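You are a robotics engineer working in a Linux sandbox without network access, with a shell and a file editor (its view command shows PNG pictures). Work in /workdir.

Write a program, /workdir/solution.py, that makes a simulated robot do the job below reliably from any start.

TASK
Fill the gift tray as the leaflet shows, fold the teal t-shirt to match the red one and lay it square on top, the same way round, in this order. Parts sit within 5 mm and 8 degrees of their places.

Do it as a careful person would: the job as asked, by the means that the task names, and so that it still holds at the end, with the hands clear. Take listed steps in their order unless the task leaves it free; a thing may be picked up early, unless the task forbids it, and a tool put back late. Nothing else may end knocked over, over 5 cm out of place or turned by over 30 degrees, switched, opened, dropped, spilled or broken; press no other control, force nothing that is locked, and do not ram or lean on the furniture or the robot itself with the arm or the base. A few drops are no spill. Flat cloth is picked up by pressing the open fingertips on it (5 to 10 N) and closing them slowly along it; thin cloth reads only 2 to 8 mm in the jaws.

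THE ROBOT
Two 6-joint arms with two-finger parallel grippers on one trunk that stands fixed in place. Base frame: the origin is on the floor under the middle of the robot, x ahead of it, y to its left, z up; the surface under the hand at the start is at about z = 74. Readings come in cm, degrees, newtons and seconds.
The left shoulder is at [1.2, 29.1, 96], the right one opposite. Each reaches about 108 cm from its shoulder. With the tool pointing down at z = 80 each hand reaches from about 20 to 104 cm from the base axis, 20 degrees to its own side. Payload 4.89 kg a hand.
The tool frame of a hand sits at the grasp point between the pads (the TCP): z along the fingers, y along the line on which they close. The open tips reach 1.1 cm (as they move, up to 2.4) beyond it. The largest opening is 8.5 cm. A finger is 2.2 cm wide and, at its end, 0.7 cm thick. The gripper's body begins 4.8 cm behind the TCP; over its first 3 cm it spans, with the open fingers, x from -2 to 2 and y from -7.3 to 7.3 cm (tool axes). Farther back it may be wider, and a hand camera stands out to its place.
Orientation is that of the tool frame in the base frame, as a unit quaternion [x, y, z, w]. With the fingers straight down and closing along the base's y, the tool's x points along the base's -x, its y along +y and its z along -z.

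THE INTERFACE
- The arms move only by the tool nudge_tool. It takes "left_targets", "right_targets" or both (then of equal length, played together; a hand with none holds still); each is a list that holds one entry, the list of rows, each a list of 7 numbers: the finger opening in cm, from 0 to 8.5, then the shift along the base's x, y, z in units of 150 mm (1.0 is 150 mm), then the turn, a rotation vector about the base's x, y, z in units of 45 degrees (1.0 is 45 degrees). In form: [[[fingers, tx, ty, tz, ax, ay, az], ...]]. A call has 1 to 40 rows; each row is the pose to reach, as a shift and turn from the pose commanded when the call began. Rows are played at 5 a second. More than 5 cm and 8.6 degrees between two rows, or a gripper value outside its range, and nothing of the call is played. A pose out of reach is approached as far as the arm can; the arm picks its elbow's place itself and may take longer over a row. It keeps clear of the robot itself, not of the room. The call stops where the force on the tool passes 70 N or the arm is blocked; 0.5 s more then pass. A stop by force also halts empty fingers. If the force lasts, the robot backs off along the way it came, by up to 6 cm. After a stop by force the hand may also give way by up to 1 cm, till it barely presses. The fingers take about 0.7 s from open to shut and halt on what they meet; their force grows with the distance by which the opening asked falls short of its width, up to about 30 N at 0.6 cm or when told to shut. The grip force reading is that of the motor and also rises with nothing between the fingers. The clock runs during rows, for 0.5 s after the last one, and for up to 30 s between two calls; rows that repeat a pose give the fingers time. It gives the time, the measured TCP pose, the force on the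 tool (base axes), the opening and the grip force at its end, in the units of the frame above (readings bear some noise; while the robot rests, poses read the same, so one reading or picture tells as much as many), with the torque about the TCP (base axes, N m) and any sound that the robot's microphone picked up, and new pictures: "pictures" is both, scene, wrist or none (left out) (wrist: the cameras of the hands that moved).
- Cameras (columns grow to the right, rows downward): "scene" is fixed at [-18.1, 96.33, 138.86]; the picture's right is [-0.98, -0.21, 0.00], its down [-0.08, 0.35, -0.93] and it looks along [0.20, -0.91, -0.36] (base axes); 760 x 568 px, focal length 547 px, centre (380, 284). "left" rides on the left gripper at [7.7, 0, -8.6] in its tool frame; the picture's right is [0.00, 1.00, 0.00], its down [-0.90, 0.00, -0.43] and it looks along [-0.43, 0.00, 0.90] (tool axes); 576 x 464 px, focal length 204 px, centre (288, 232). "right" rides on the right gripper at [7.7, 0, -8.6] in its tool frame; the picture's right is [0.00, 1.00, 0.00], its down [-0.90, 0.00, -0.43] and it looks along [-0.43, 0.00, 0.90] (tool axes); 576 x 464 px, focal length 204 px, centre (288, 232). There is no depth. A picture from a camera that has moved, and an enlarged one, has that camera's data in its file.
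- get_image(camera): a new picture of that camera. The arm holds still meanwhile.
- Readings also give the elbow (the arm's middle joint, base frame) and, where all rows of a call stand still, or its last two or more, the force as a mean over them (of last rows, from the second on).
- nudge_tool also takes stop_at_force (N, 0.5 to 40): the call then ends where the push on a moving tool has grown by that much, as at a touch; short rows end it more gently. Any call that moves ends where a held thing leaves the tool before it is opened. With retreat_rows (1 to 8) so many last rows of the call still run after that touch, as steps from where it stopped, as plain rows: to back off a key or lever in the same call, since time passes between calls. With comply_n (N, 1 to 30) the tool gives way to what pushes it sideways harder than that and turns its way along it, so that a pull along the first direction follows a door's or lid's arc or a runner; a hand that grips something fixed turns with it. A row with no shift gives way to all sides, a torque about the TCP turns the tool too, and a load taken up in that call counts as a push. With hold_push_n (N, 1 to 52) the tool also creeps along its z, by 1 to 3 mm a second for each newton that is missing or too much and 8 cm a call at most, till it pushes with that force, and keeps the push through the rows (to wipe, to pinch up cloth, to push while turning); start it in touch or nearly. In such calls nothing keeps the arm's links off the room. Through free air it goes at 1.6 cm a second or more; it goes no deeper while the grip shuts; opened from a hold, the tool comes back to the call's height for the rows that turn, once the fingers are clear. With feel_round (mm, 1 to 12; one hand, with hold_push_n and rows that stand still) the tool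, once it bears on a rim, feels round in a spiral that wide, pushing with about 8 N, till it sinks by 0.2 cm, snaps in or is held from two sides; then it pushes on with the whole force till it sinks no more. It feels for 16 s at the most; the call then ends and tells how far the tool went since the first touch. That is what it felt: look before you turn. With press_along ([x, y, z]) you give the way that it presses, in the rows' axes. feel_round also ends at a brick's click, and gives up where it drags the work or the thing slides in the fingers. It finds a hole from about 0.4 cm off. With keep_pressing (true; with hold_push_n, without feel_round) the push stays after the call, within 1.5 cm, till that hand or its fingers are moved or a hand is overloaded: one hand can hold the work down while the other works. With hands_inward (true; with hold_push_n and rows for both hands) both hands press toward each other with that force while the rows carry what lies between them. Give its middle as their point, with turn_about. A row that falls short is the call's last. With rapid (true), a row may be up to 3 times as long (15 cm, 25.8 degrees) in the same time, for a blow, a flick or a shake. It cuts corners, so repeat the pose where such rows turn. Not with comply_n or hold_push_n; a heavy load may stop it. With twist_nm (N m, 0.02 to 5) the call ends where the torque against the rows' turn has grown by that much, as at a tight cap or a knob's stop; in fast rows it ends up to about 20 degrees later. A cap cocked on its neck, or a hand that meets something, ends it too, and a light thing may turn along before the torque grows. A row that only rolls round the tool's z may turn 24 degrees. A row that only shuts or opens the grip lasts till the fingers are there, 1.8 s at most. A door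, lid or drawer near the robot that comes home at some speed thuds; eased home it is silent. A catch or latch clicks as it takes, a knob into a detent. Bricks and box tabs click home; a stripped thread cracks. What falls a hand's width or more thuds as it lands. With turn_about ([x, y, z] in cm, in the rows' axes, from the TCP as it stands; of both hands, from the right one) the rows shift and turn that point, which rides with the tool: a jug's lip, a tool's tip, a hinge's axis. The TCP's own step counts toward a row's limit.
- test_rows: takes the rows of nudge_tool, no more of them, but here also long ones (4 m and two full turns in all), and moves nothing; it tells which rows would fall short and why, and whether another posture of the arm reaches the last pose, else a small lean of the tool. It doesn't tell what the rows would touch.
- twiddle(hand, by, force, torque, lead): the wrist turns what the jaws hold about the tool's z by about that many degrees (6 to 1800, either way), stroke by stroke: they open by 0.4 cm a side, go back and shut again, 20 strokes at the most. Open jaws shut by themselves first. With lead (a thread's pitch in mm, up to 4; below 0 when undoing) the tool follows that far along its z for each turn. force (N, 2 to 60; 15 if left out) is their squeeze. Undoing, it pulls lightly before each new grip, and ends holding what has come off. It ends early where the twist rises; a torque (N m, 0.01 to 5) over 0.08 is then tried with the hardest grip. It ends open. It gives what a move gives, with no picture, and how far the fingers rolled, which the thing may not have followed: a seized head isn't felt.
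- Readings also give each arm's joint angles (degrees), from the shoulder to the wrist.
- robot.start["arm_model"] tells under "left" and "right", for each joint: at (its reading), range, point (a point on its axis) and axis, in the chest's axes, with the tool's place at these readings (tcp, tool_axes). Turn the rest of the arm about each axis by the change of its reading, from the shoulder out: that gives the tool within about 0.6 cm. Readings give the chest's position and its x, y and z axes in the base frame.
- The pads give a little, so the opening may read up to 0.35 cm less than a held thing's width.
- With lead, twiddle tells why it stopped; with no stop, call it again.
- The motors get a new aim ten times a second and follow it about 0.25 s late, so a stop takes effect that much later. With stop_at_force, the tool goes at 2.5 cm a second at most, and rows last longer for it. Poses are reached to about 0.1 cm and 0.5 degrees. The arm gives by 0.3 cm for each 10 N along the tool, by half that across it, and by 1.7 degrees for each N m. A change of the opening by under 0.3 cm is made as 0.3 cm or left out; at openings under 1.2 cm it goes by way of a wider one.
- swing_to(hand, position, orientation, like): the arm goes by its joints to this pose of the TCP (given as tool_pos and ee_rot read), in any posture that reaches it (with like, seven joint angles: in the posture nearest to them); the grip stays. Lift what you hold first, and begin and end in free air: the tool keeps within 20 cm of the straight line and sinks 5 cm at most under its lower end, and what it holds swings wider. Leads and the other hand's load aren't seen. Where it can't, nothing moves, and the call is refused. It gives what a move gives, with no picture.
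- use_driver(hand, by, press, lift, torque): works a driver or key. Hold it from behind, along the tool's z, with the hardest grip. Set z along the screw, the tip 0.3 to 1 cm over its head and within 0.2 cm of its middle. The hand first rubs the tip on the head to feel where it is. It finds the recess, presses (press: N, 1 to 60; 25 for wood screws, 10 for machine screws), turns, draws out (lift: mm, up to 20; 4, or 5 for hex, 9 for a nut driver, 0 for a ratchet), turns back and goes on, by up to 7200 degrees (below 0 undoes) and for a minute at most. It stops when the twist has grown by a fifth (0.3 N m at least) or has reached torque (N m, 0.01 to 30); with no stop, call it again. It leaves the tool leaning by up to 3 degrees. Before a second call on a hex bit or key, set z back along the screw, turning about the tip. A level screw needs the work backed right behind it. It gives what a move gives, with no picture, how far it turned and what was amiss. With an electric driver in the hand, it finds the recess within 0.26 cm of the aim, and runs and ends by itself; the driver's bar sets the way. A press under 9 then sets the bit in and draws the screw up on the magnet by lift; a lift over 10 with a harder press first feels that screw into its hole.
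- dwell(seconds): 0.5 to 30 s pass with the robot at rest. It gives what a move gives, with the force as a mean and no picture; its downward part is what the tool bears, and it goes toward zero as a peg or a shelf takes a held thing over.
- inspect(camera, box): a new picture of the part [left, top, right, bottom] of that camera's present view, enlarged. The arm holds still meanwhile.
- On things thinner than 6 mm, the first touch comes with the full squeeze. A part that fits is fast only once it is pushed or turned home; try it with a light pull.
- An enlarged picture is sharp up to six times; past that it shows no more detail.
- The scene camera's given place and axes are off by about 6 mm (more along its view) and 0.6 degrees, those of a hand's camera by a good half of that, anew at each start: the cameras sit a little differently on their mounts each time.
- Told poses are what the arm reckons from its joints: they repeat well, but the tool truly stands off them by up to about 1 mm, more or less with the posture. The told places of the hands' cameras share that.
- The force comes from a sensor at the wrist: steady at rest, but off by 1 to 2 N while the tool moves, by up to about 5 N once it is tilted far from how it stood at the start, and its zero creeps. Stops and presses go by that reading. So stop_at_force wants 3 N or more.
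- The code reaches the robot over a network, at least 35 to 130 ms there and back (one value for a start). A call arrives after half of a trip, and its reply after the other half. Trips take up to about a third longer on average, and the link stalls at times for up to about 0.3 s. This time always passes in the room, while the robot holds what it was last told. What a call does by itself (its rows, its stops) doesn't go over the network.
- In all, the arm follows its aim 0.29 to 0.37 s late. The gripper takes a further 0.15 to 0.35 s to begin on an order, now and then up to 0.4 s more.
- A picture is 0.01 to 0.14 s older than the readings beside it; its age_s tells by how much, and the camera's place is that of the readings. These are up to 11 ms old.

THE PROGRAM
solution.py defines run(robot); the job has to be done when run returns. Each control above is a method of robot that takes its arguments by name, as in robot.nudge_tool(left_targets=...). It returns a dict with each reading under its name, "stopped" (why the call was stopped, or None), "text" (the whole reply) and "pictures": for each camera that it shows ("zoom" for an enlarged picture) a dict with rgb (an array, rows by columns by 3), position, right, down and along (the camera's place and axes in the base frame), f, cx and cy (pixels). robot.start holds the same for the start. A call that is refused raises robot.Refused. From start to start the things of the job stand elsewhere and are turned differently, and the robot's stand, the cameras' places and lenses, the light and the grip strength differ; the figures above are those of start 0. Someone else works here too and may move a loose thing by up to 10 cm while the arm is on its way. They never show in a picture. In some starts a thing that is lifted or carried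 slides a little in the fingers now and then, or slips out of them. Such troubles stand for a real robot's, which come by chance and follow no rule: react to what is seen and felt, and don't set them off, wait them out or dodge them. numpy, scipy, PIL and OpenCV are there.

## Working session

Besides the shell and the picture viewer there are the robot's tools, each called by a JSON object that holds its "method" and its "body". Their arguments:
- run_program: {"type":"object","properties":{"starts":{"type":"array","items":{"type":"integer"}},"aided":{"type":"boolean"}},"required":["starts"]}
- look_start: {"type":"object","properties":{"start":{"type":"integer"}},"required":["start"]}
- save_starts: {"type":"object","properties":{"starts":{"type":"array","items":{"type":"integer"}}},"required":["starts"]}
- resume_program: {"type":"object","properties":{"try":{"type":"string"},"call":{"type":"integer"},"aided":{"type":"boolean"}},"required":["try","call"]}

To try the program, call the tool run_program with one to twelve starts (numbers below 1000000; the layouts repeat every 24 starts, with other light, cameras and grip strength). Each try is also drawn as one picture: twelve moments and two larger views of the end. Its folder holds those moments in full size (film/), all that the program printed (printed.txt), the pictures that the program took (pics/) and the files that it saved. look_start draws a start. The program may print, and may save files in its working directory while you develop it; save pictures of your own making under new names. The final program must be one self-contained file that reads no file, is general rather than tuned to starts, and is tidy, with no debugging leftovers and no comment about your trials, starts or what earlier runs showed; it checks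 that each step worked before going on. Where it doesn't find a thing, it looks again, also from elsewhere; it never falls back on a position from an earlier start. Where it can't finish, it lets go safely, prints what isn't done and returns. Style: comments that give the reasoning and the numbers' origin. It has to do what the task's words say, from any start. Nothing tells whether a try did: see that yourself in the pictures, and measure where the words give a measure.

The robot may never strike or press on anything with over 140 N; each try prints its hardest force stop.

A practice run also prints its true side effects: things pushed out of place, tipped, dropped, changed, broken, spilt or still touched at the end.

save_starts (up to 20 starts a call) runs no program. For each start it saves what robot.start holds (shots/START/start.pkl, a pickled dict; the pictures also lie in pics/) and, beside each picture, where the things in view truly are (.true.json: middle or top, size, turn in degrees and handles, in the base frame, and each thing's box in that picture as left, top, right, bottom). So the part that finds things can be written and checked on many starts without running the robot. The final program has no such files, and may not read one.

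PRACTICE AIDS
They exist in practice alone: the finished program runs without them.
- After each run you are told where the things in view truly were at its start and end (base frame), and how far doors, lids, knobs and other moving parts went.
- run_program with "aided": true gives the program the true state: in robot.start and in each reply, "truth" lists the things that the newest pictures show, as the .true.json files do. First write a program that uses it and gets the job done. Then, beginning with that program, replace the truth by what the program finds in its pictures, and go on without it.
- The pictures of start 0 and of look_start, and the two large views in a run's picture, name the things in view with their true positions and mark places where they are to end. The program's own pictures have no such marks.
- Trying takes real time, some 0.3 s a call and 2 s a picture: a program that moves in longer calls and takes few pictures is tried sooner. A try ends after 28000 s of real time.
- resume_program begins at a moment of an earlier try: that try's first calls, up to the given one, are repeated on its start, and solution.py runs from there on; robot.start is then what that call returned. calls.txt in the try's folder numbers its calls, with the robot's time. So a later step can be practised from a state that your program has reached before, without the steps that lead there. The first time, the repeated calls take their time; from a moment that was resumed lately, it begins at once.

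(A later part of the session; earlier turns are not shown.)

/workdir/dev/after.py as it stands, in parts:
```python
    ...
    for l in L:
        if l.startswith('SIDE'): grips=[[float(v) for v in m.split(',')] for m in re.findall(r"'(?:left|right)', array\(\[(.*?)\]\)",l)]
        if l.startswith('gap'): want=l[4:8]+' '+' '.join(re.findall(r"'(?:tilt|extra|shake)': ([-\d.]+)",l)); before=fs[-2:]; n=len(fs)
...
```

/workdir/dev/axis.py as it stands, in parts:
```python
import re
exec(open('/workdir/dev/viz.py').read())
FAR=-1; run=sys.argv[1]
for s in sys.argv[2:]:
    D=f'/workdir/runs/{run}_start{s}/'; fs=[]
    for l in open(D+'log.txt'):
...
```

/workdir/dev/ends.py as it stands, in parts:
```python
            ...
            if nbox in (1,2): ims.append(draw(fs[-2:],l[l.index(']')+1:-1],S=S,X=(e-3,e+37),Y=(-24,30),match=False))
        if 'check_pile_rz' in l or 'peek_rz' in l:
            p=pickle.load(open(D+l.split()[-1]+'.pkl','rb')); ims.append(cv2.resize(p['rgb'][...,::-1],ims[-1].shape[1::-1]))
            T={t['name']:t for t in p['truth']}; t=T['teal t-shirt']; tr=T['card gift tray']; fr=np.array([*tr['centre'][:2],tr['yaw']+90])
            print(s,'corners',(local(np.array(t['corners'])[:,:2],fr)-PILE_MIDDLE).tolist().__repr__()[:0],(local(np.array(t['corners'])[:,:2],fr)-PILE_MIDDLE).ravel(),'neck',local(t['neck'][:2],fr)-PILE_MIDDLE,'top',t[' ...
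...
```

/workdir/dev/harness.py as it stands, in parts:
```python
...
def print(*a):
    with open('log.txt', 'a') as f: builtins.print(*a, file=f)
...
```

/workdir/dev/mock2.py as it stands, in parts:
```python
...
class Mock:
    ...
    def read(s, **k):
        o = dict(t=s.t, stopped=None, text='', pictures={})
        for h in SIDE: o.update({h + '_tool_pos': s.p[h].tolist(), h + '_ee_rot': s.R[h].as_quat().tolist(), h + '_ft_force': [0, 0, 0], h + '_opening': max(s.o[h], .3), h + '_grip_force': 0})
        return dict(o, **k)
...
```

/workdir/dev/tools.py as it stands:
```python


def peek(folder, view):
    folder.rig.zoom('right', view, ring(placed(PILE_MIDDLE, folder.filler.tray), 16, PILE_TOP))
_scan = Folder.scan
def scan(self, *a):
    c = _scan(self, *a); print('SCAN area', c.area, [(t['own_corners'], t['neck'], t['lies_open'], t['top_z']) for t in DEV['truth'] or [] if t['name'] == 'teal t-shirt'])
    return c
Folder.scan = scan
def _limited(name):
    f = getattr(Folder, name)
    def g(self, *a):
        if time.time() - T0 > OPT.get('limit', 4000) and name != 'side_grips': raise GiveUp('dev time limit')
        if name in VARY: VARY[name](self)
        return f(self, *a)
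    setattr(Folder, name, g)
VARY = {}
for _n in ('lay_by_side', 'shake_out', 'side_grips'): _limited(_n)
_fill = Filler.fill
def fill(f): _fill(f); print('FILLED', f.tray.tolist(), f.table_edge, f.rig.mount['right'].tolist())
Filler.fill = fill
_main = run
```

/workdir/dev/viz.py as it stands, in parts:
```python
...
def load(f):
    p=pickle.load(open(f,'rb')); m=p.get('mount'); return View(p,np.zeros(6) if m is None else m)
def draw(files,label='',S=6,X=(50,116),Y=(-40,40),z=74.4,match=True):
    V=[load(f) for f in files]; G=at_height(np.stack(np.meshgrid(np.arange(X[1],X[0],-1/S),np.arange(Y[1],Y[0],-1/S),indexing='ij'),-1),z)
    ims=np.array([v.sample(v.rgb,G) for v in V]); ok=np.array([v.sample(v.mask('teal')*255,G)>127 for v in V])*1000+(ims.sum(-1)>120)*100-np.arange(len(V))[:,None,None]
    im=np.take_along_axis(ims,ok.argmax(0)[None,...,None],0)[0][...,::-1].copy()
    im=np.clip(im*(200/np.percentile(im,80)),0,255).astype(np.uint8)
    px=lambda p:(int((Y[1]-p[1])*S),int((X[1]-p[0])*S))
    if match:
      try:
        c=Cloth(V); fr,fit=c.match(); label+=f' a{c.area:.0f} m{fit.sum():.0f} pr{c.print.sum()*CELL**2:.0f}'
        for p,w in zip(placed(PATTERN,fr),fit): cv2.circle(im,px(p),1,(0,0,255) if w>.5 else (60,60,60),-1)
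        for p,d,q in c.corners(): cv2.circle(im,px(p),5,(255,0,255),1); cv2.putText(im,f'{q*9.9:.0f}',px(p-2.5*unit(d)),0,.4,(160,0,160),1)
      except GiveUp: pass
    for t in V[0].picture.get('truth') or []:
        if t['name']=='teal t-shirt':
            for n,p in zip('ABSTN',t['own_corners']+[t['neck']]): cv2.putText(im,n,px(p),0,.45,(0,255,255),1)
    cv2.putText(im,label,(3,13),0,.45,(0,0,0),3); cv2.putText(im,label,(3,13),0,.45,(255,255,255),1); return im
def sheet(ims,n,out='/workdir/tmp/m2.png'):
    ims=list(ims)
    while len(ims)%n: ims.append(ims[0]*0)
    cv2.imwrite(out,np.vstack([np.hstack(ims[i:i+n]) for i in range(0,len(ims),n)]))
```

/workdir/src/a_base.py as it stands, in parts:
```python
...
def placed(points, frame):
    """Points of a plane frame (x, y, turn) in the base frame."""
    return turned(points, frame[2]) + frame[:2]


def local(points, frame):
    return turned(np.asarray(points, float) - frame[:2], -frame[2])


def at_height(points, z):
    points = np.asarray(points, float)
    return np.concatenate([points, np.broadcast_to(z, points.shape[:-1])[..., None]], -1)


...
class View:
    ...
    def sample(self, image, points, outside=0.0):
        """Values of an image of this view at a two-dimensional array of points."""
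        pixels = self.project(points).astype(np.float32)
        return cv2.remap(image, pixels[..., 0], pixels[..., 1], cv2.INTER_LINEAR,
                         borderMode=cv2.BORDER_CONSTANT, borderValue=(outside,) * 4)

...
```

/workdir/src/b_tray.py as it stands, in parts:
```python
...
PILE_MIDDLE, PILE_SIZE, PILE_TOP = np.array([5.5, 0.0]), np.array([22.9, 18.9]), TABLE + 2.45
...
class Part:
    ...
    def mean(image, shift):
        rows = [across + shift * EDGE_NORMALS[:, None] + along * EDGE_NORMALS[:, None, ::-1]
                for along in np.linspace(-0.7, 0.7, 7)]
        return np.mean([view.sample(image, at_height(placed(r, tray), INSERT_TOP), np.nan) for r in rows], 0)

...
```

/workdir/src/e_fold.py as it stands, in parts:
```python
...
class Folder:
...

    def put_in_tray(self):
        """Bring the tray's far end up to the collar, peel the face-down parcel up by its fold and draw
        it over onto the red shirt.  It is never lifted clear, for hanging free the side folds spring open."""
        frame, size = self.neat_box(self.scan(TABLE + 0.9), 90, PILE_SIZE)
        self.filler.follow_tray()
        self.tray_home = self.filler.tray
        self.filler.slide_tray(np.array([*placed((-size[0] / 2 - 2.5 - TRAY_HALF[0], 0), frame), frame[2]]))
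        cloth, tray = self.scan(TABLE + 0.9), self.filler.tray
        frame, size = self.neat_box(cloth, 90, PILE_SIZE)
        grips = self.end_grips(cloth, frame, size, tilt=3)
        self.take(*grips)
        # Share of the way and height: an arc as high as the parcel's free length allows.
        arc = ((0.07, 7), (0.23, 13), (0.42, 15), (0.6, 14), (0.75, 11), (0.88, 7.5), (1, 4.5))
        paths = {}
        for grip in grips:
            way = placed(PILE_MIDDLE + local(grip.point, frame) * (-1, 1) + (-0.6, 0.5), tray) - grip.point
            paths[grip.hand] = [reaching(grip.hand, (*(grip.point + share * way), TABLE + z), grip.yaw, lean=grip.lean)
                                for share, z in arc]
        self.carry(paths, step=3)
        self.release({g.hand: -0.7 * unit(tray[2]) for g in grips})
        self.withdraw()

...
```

View /workdir/tmp/m2.png

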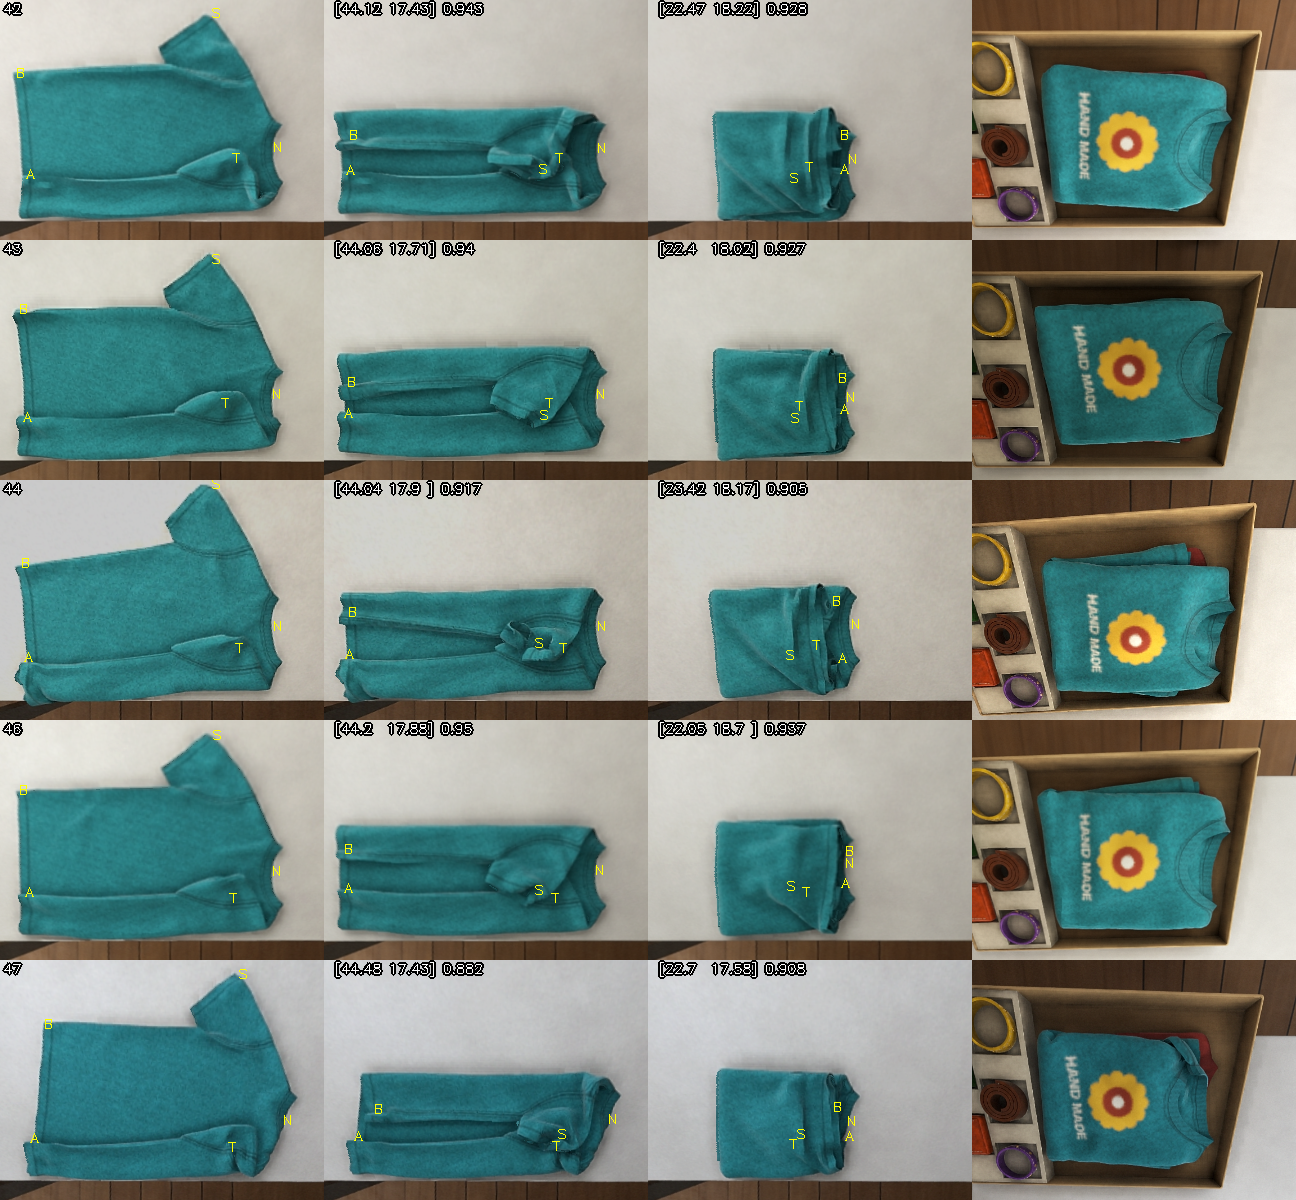

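```bash
cd /workdir; cat > dev/flip.py <<'E'
import re
exec(open('/workdir/dev/viz.py').read())
def teal(f):
    T={t['name']:t for t in pickle.load(open(f,'rb'))['truth']}; t=T['teal t-shirt']; return np.array(t['own_corners']+[t['neck']]),np.array(t['corners']),T
for a in sys.argv[1:]:
    run,s=a.split(':'); D=f'/workdir/runs/{run}_start{s}/'; fs=[]; L=open(D+'log.txt').read().split('\n'); boxes=[]
    for i,l in enumerate(L):
        if '_scan_r' in l: fs.append(D+l.split()[-1]+'.pkl')
        if l.startswith('box'): boxes.append((np.array(l[5:l.index(']')].split(),float),fs[-1]))
        if 'pinch<' in l and 'put_in_tray' in l and ' o0' in l: pin=re.findall(r' o(\S+)',l)
        if 'peek_rz' in l:
            fr,f=boxes[-1]; P,C,_=teal(f); Q,C2,T=teal(D+l.split()[-1]+'.pkl'); tr=T['card gift tray']; tf=np.array([*tr['centre'][:2],tr['yaw']+90]); tf[:2]=placed(PILE_MIDDLE,tf)
            S0=local(teal(boxes[-3][1])[0][:,:2],boxes[-3][0])
            p=local(P[:,:2],fr); q=local(Q[:,:2],tf); c=local(C[:,:2],fr); c2=local(C2[:,:2],tf)
            f0=c[np.argsort(-c[:,0])[:2]]; f0=f0[np.argsort(f0[:,1])]; f1=c2[np.argsort(c2[:,0])[:2]]; f1=f1[np.argsort(f1[:,1])]
            print(a,'strip hem %.1f N %.1f'%(S0[:2,1].mean(),S0[4,1]),'| table hem %.1f N %.1f'%(p[:2,1].mean(),p[4,1]),'fold slant %.1f'%(f0[1,0]-f0[0,0]),'| tray hem %.1f N %.1f fold %.1f'%(q[:2,1].mean(),q[4,1],f1[:,1].mean()),'| dAB',(q-p)[:2,1],'dN %.1f'%(q-p)[4,1],'scissor %.1f'%((q-p)[:2,1].mean()-(q-p)[4,1]),'turn %.1f %.1f'%(fr[2],tf[2]),pin)
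E
python3 dev/flip.py 022:24 022:28 022:30 022:31 022:34 023:{36,37,38,39,40,41,42,43,44,46,47}; grep -E "put_in_tray|fold_in_half|end_grips" runs/023_start40/log.txt | grep -v "scan\|slide\|insert\|pic" | cut -c1-230
```

```text
022:24 strip hem -2.0 N -1.3 | table hem -1.8 N -1.5 fold slant 0.4 | tray hem -1.6 N -1.8 fold -0.2 | dAB [ 1.  -0.5] dN -0.4 scissor 0.6 turn 94.7 94.0 ['0.8', '0.55']
022:28 strip hem 0.5 N 1.9 | table hem -0.9 N 1.5 fold slant -0.2 | tray hem 0.3 N 1.6 fold -0.0 | dAB [1.9 0.4] dN 0.0 scissor 1.2 turn 98.8 97.0 ['0.68', '0.6']
022:30 strip hem -0.0 N -1.1 | table hem -0.6 N -1.0 fold slant 0.9 | tray hem -1.7 N -1.5 fold -0.8 | dAB [-0.3 -2. ] dN -0.5 scissor -0.6 turn 90.7 90.0 ['0.63', '0.57']
022:31 strip hem 0.3 N -0.5 | table hem 0.2 N 0.1 fold slant 0.3 | tray hem 0.2 N -1.7 fold -0.3 | dAB [ 0.2 -0.3] dN -1.8 scissor 1.8 turn 84.4 83.0 ['0.84', '0.49']
022:34 strip hem 0.4 N -0.4 | table hem 0.1 N -0.9 fold slant -0.0 | tray hem -0.4 N -2.4 fold -0.1 | dAB [-0.1 -0.9] dN -1.5 scissor 1.0 turn 89.7 90.0 ['0.75', '0.65']
023:36 strip hem -1.1 N -0.3 | table hem -0.1 N 0.1 fold slant -0.6 | tray hem -0.4 N -0.9 fold 0.1 | dAB [ 0.5 -1. ] dN -1.0 scissor 0.7 turn 93.3 92.0 ['0.64', '0.61']
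023:37 strip hem -0.7 N -1.0 | table hem -1.4 N -0.3 fold slant -0.0 | tray hem -1.5 N 0.2 fold 0.2 | dAB [ 0.4 -0.5] dN 0.5 scissor -0.5 turn 89.9 88.0 ['0.78', '0.52']
023:38 strip hem -0.8 N 0.2 | table hem -0.0 N -0.5 fold slant -0.7 | tray hem -0.4 N -2.3 fold 0.1 | dAB [ 0.5 -1.2] dN -1.8 scissor 1.4 turn 94.7 94.0 ['0.59', '0.41']
023:39 strip hem -0.4 N -1.1 | table hem 0.6 N -0.5 fold slant -0.8 | tray hem 1.5 N -0.9 fold 0.7 | dAB [ 2.1 -0.2] dN -0.4 scissor 1.4 turn 90.0 89.0 ['0.65', '0.54']
023:40 strip hem -0.3 N -0.2 | table hem -0.1 N -0.3 fold slant -0.1 | tray hem 0.1 N -1.1 fold 0.2 | dAB [ 0.9 -0.5] dN -0.7 scissor 1.0 turn 92.7 92.0 ['0.85', '0.6']
023:41 strip hem -0.0 N -0.2 | table hem -0.4 N 0.4 fold slant -0.1 | tray hem 0.0 N 1.0 fold 0.3 | dAB [ 2.  -1.1] dN 0.6 scissor -0.2 turn 91.8 91.0 ['0.76', '0.61']
023:42 strip hem -1.0 N -1.1 | table hem -1.2 N -0.1 fold slant -0.5 | tray hem -1.6 N -1.8 fold 0.2 | dAB [ 0.3 -1.2] dN -1.7 scissor 1.3 turn 91.3 90.0 ['0.72', '0.48']
023:43 strip hem -0.5 N -0.0 | table hem -0.3 N 0.3 fold slant 0.1 | tray hem 0.7 N 1.5 fold 0.3 | dAB [ 2.5 -0.6] dN 1.2 scissor -0.3 turn 92.0 90.0 ['0.73', '0.77']
023:44 strip hem -1.8 N -1.1 | table hem -0.5 N -1.2 fold slant -0.1 | tray hem -2.5 N -2.7 fold -0.2 | dAB [-0.6 -3.5] dN -1.5 scissor -0.5 turn 94.5 93.0 ['0.68', '0.48']
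023:46 strip hem -1.1 N -1.0 | table hem -0.6 N -1.3 fold slant -0.1 | tray hem -0.7 N -1.4 fold -0.0 | dAB [ 1.2 -1.4] dN -0.1 scissor -0.0 turn 91.8 92.0 ['0.68', '0.65']
023:47 strip hem 0.6 N -0.2 | table hem 0.4 N 0.4 fold slant -0.1 | tray hem -0.6 N 0.2 fold -0.1 | dAB [-0.9 -1.3] dN -0.2 scissor -0.9 turn 90.2 89.0 ['0.71', '0.67']
#226 t362.9 r2442 pinch<take<fold_in_half<fold | l [74.7, 26.9, 76.5] F[-1.9, -0.7, 8.8] o4.6 g1.3 | r [61.9, 27.1, 76.6] F[-0.8, 0.2, 5.5] o4.55 g1.1 
#227 t364.7 r2461 pinch<take<fold_in_half<fold | l [74.9, 24.7, 76.8] F[-1.1, 2.1, 9.8] o0.39 g25.9 | r [61.7, 25.0, 76.8] F[-0.7, 2.7, 5.4] o0.32 g25.9 
#228 t366.7 r2481 fold_in_half<fold<run | l [74.4, 36.9, 78.0] F[-0.7, -1.2, 0.7] o0.39 g26.2 | r [61.4, 37.1, 77.5] F[-1.1, 1.3, -1.0] o0.32 g25.7 
#229 t370.6 r2521 fold_over<fold_in_half<fold | l [75.4, 1.5, 78.3] F[-0.9, -0.2, 1.6] o0.39 g25.1 | r [62.5, 0.5, 77.9] F[0.1, 1.1, -0.1] o0.32 g26.1 
#230 t373.6 r2548 release<fold_over<fold_in_half<fold | l [75.5, -3.0, 86.2] F[-0.9, -0.9, 0.5] o2.99 g0.0 | r [62.6, -4.0, 85.8] F[-0.6, 1.1, -1.4] o2.99 g0.0 
#256 t414.1 r2612 pinch<take<put_in_tray<fold | l [75.3, 17.2, 76.6] F[-2.2, -1.6, 10.6] o4.67 g2.5 | r [61.9, 17.0, 76.8] F[-0.6, 0.6, 7.9] o4.55 g1.3 
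#257 t416.6 r2645 pinch<take<put_in_tray<fold | l [75.5, 15.0, 77.0] F[-2.5, 1.6, 14.9] o0.85 g20.2 | r [61.9, 14.9, 77.1] F[-0.6, 4.3, 9.7] o0.6 g25.8 
#258 t421.9 r2732 put_in_tray<fold<run | l [76.2, -27.5, 80.8] F[-1.5, 0.3, 1.2] o0.71 g16.9 | r [63.3, -28.9, 80.6] F[-0.2, 2.1, 0.4] o0.55 g25.2 
#259 t424.5 r2797 release<put_in_tray<fold<run | l [76.1, -30.5, 88.6] F[-1.7, -0.7, -0.8] o3.04 g0.0 | r [63.4, -32.1, 88.5] F[-0.1, 0.8, -0.5] o2.97 g0.1 
#260 t428.6 r2804 withdraw<put_in_tray<fold<run | l [66.0, 36.0, 106.0] F[-0.7, -0.5, 0.7] o8.51 g0.1 
#261 t431.3 r2807 withdraw<put_in_tray<fold<run | r [66.0, -35.9, 105.9] F[0.2, 0.7, -0.4] o8.49 g0.1 
```

```bash
cd /workdir; cat > dev/ortho.py <<'E'
import re
exec(open('/workdir/dev/viz.py').read())
# in-tray result from straight above, grid of 2.5 cm; red rectangle = red shirt
ims=[]; S=13; n=int(sys.argv[1])
for a in sys.argv[2:]:
    run,s=a.split(':'); D=f'/workdir/runs/{run}_start{s}/'; L=open(D+'log.txt').read().split('\n'); tr=None
    for i,l in enumerate(L):
        if 'fit_insert ->' in l: tr=np.array(re.search(r'\[(.*?)\]',l)[1].split(),float)
        if 'peek_rz' in l or 'check_pile_rz' in l:
            v=load(D+l.split()[-1]+'.pkl'); G=np.stack(np.meshgrid(np.arange(15,-14,-1/S),np.arange(13,-13,-1/S),indexing='ij'),-1)
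            im=v.sample(v.rgb,at_height(placed(G+PILE_MIDDLE,tr),PILE_TOP+2))[...,::-1].copy(); im=np.clip(im*(150/np.percentile(im[100:280,60:280,1],50)),0,255).astype(np.uint8)
            px=lambda p:(int((13-p[1])*S),int((15-p[0])*S))
            cv2.rectangle(im,px(PILE_SIZE/2),px(-PILE_SIZE/2),(0,0,255),1); cv2.line(im,px((15,0)),px((-14,0)),(255,255,255),1)
            for t in v.picture.get('truth') or []:
                if t['name']=='teal t-shirt':
                    for p in t['corners']+[t['neck']]: cv2.circle(im,px(local(p[:2],tr)-PILE_MIDDLE),3,(0,255,255),-1)
            cv2.putText(im,s,(3,16),0,.6,(255,255,255),2); ims.append(im)
sheet(ims,n)
E
python3 dev/ortho.py 4 023:{36,37,38,39,40,41,42,43,44,46,47} 022:31
```

```text
Traceback (most recent call last):
  File "/workdir/dev/ortho.py", line 8, in <module>
    if 'fit_insert ->' in l: tr=np.array(re.search(r'\[(.*?)\]',l)[1].split(),float)
                                ~~~~~~~~^^^^^^^^^^^^^^^^^^^^^^^^^^^^^^^^^^^^^^^^^^^^
ValueError: could not convert string to float: '83.39,'
```

View /workdir/tmp/m2.png

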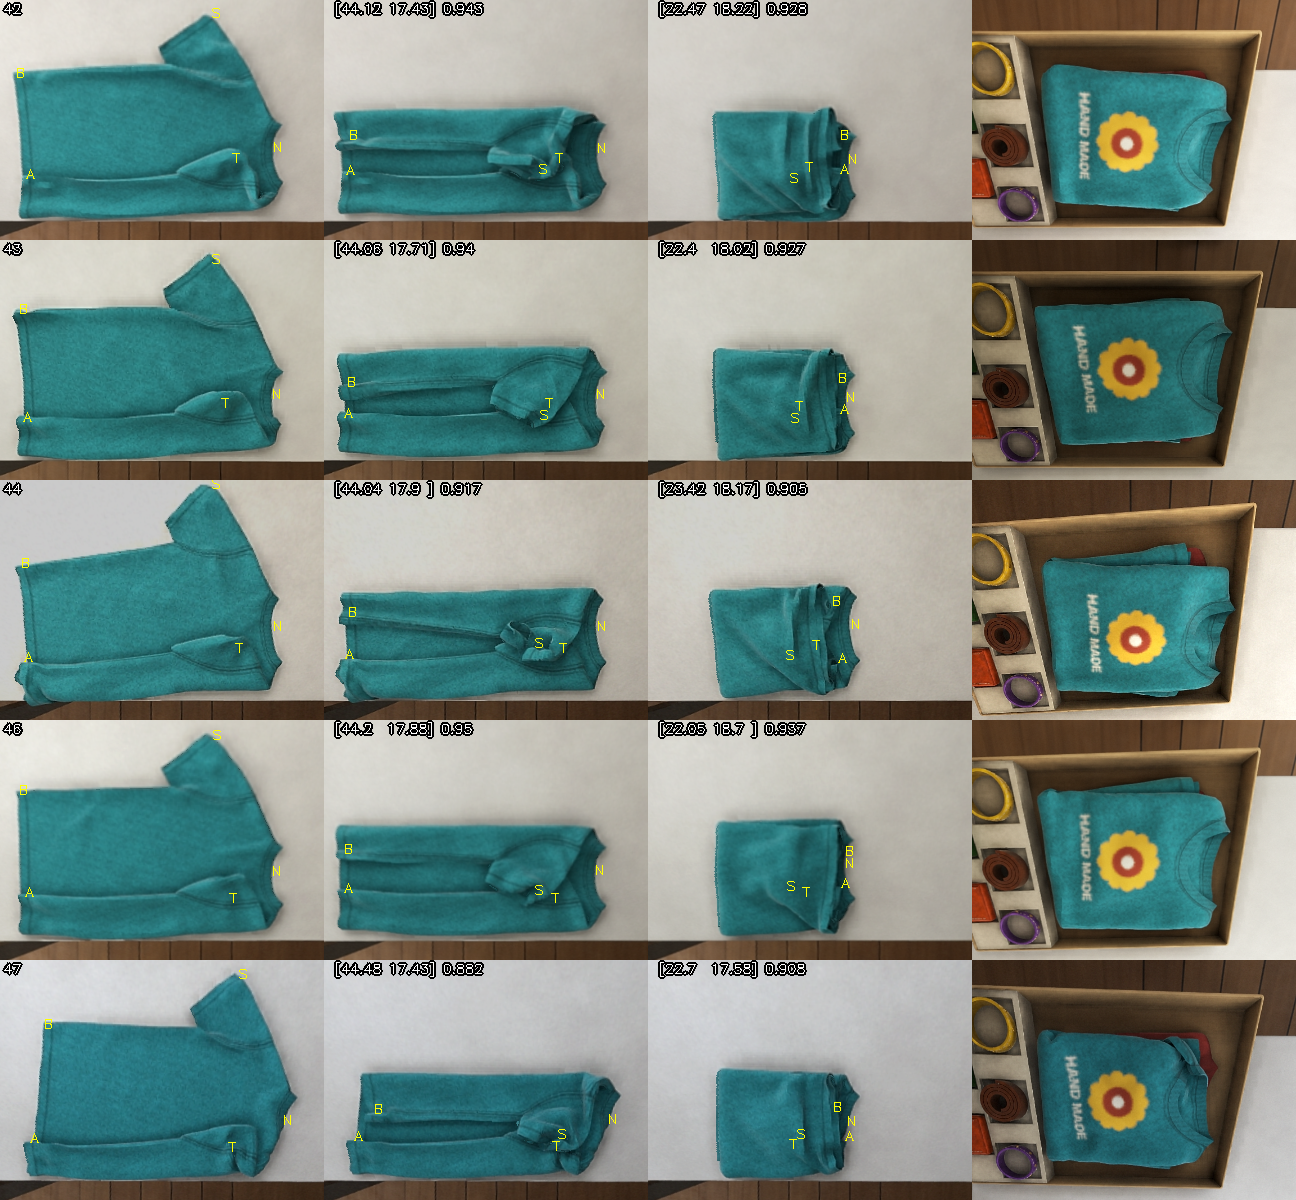

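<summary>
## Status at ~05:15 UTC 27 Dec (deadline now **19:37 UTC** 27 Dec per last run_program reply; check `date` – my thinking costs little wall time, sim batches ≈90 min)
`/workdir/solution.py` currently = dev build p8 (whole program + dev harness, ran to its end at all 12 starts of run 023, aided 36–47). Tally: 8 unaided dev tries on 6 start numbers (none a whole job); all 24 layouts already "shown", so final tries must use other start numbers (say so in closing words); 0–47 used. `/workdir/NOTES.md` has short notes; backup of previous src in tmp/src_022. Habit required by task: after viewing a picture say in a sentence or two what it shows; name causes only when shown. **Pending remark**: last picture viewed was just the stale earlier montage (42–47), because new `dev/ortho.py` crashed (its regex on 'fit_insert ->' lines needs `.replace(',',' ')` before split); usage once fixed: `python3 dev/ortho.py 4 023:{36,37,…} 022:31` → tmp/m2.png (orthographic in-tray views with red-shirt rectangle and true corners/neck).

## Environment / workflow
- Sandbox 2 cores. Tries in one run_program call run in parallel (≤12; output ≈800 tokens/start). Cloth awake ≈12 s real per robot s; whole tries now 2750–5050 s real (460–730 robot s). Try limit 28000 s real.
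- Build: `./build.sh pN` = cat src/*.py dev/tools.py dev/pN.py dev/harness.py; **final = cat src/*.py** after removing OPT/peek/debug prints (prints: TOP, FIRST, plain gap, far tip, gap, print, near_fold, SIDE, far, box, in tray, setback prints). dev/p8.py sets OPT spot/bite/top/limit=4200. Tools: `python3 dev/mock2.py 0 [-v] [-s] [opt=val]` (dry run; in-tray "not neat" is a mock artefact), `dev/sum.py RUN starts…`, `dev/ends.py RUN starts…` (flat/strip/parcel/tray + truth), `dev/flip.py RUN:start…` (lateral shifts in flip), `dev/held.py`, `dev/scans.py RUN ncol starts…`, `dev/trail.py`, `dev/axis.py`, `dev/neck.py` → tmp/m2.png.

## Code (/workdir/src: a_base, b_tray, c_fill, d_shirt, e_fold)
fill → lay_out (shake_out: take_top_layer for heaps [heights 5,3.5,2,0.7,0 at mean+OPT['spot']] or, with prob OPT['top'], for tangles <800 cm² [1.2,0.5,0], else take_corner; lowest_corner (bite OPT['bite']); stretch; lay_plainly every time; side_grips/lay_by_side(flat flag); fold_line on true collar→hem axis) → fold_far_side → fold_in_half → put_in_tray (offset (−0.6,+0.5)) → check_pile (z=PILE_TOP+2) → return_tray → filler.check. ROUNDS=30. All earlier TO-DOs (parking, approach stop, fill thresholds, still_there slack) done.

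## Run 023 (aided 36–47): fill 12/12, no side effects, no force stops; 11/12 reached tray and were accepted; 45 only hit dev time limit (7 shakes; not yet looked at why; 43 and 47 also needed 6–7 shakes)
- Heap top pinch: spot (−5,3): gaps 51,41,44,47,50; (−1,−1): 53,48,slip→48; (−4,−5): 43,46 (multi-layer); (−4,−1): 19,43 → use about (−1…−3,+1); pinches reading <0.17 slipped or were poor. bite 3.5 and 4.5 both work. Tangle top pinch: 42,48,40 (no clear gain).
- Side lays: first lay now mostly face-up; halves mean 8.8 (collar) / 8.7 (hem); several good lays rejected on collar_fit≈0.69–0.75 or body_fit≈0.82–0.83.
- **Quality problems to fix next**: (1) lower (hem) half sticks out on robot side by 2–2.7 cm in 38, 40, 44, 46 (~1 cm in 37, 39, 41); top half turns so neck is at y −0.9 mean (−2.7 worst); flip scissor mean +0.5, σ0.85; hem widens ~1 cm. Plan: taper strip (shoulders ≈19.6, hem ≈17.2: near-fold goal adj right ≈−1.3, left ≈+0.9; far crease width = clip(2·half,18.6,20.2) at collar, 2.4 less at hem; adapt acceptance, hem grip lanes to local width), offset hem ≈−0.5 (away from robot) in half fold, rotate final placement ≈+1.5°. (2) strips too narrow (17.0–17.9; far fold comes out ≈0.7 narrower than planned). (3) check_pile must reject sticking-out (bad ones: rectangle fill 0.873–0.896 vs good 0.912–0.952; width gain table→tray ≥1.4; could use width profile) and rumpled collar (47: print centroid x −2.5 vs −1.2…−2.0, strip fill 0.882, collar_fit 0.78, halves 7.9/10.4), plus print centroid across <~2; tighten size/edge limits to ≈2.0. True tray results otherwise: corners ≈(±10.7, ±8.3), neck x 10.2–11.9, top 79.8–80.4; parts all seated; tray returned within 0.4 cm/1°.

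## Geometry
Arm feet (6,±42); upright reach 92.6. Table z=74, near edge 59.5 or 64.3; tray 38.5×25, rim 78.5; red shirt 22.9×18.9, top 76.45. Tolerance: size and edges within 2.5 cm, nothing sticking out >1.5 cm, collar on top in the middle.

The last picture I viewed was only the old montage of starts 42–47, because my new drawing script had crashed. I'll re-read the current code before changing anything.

```bash
cd /workdir; ls; wc -l src/*.py; cat build.sh; cat dev/p8.py; cat dev/ortho.py
```

```text
build.sh
dev
pics
runs
shots
solution.py
src
start0
tmp
  294 src/a_base.py
  220 src/b_tray.py
  250 src/c_fill.py
  172 src/d_shirt.py
  561 src/e_fold.py
 1497 total
#!/bin/sh
cd /workdir; cat src/*.py dev/tools.py dev/$1.py dev/harness.py > solution.py; python3 -c "exec(open('solution.py').read())" && echo built
def run(robot):
    k = int(abs(sum(robot.start['right_tool_pos'])) * 100); rng = np.random.default_rng(k)
    OPT.update(spot=((-4, -1), (-1, -1), (-4, -5), (-5, 3))[k % 4], bite=(4.5, 3.5)[k // 4 % 2], top=0.6, limit=4200); print('OPT', OPT)
    _main(robot); print('END')
import re
exec(open('/workdir/dev/viz.py').read())
# in-tray result from straight above, grid of 2.5 cm; red rectangle = red shirt
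ims=[]; S=13; n=int(sys.argv[1])
for a in sys.argv[2:]:
    run,s=a.split(':'); D=f'/workdir/runs/{run}_start{s}/'; L=open(D+'log.txt').read().split('\n'); tr=None
    for i,l in enumerate(L):
        if 'fit_insert ->' in l: tr=np.array(re.search(r'\[(.*?)\]',l)[1].split(),float)
        if 'peek_rz' in l or 'check_pile_rz' in l:
            v=load(D+l.split()[-1]+'.pkl'); G=np.stack(np.meshgrid(np.arange(15,-14,-1/S),np.arange(13,-13,-1/S),indexing='ij'),-1)
            im=v.sample(v.rgb,at_height(placed(G+PILE_MIDDLE,tr),PILE_TOP+2))[...,::-1].copy(); im=np.clip(im*(150/np.percentile(im[100:280,60:280,1],50)),0,255).astype(np.uint8)
            px=lambda p:(int((13-p[1])*S),int((15-p[0])*S))
            cv2.rectangle(im,px(PILE_SIZE/2),px(-PILE_SIZE/2),(0,0,255),1); cv2.line(im,px((15,0)),px((-14,0)),(255,255,255),1)
            for t in v.picture.get('truth') or []:
                if t['name']=='teal t-shirt':
                    for p in t['corners']+[t['neck']]: cv2.circle(im,px(local(p[:2],tr)-PILE_MIDDLE),3,(0,255,255),-1)
            cv2.putText(im,s,(3,16),0,.6,(255,255,255),2); ims.append(im)
sheet(ims,n)
```

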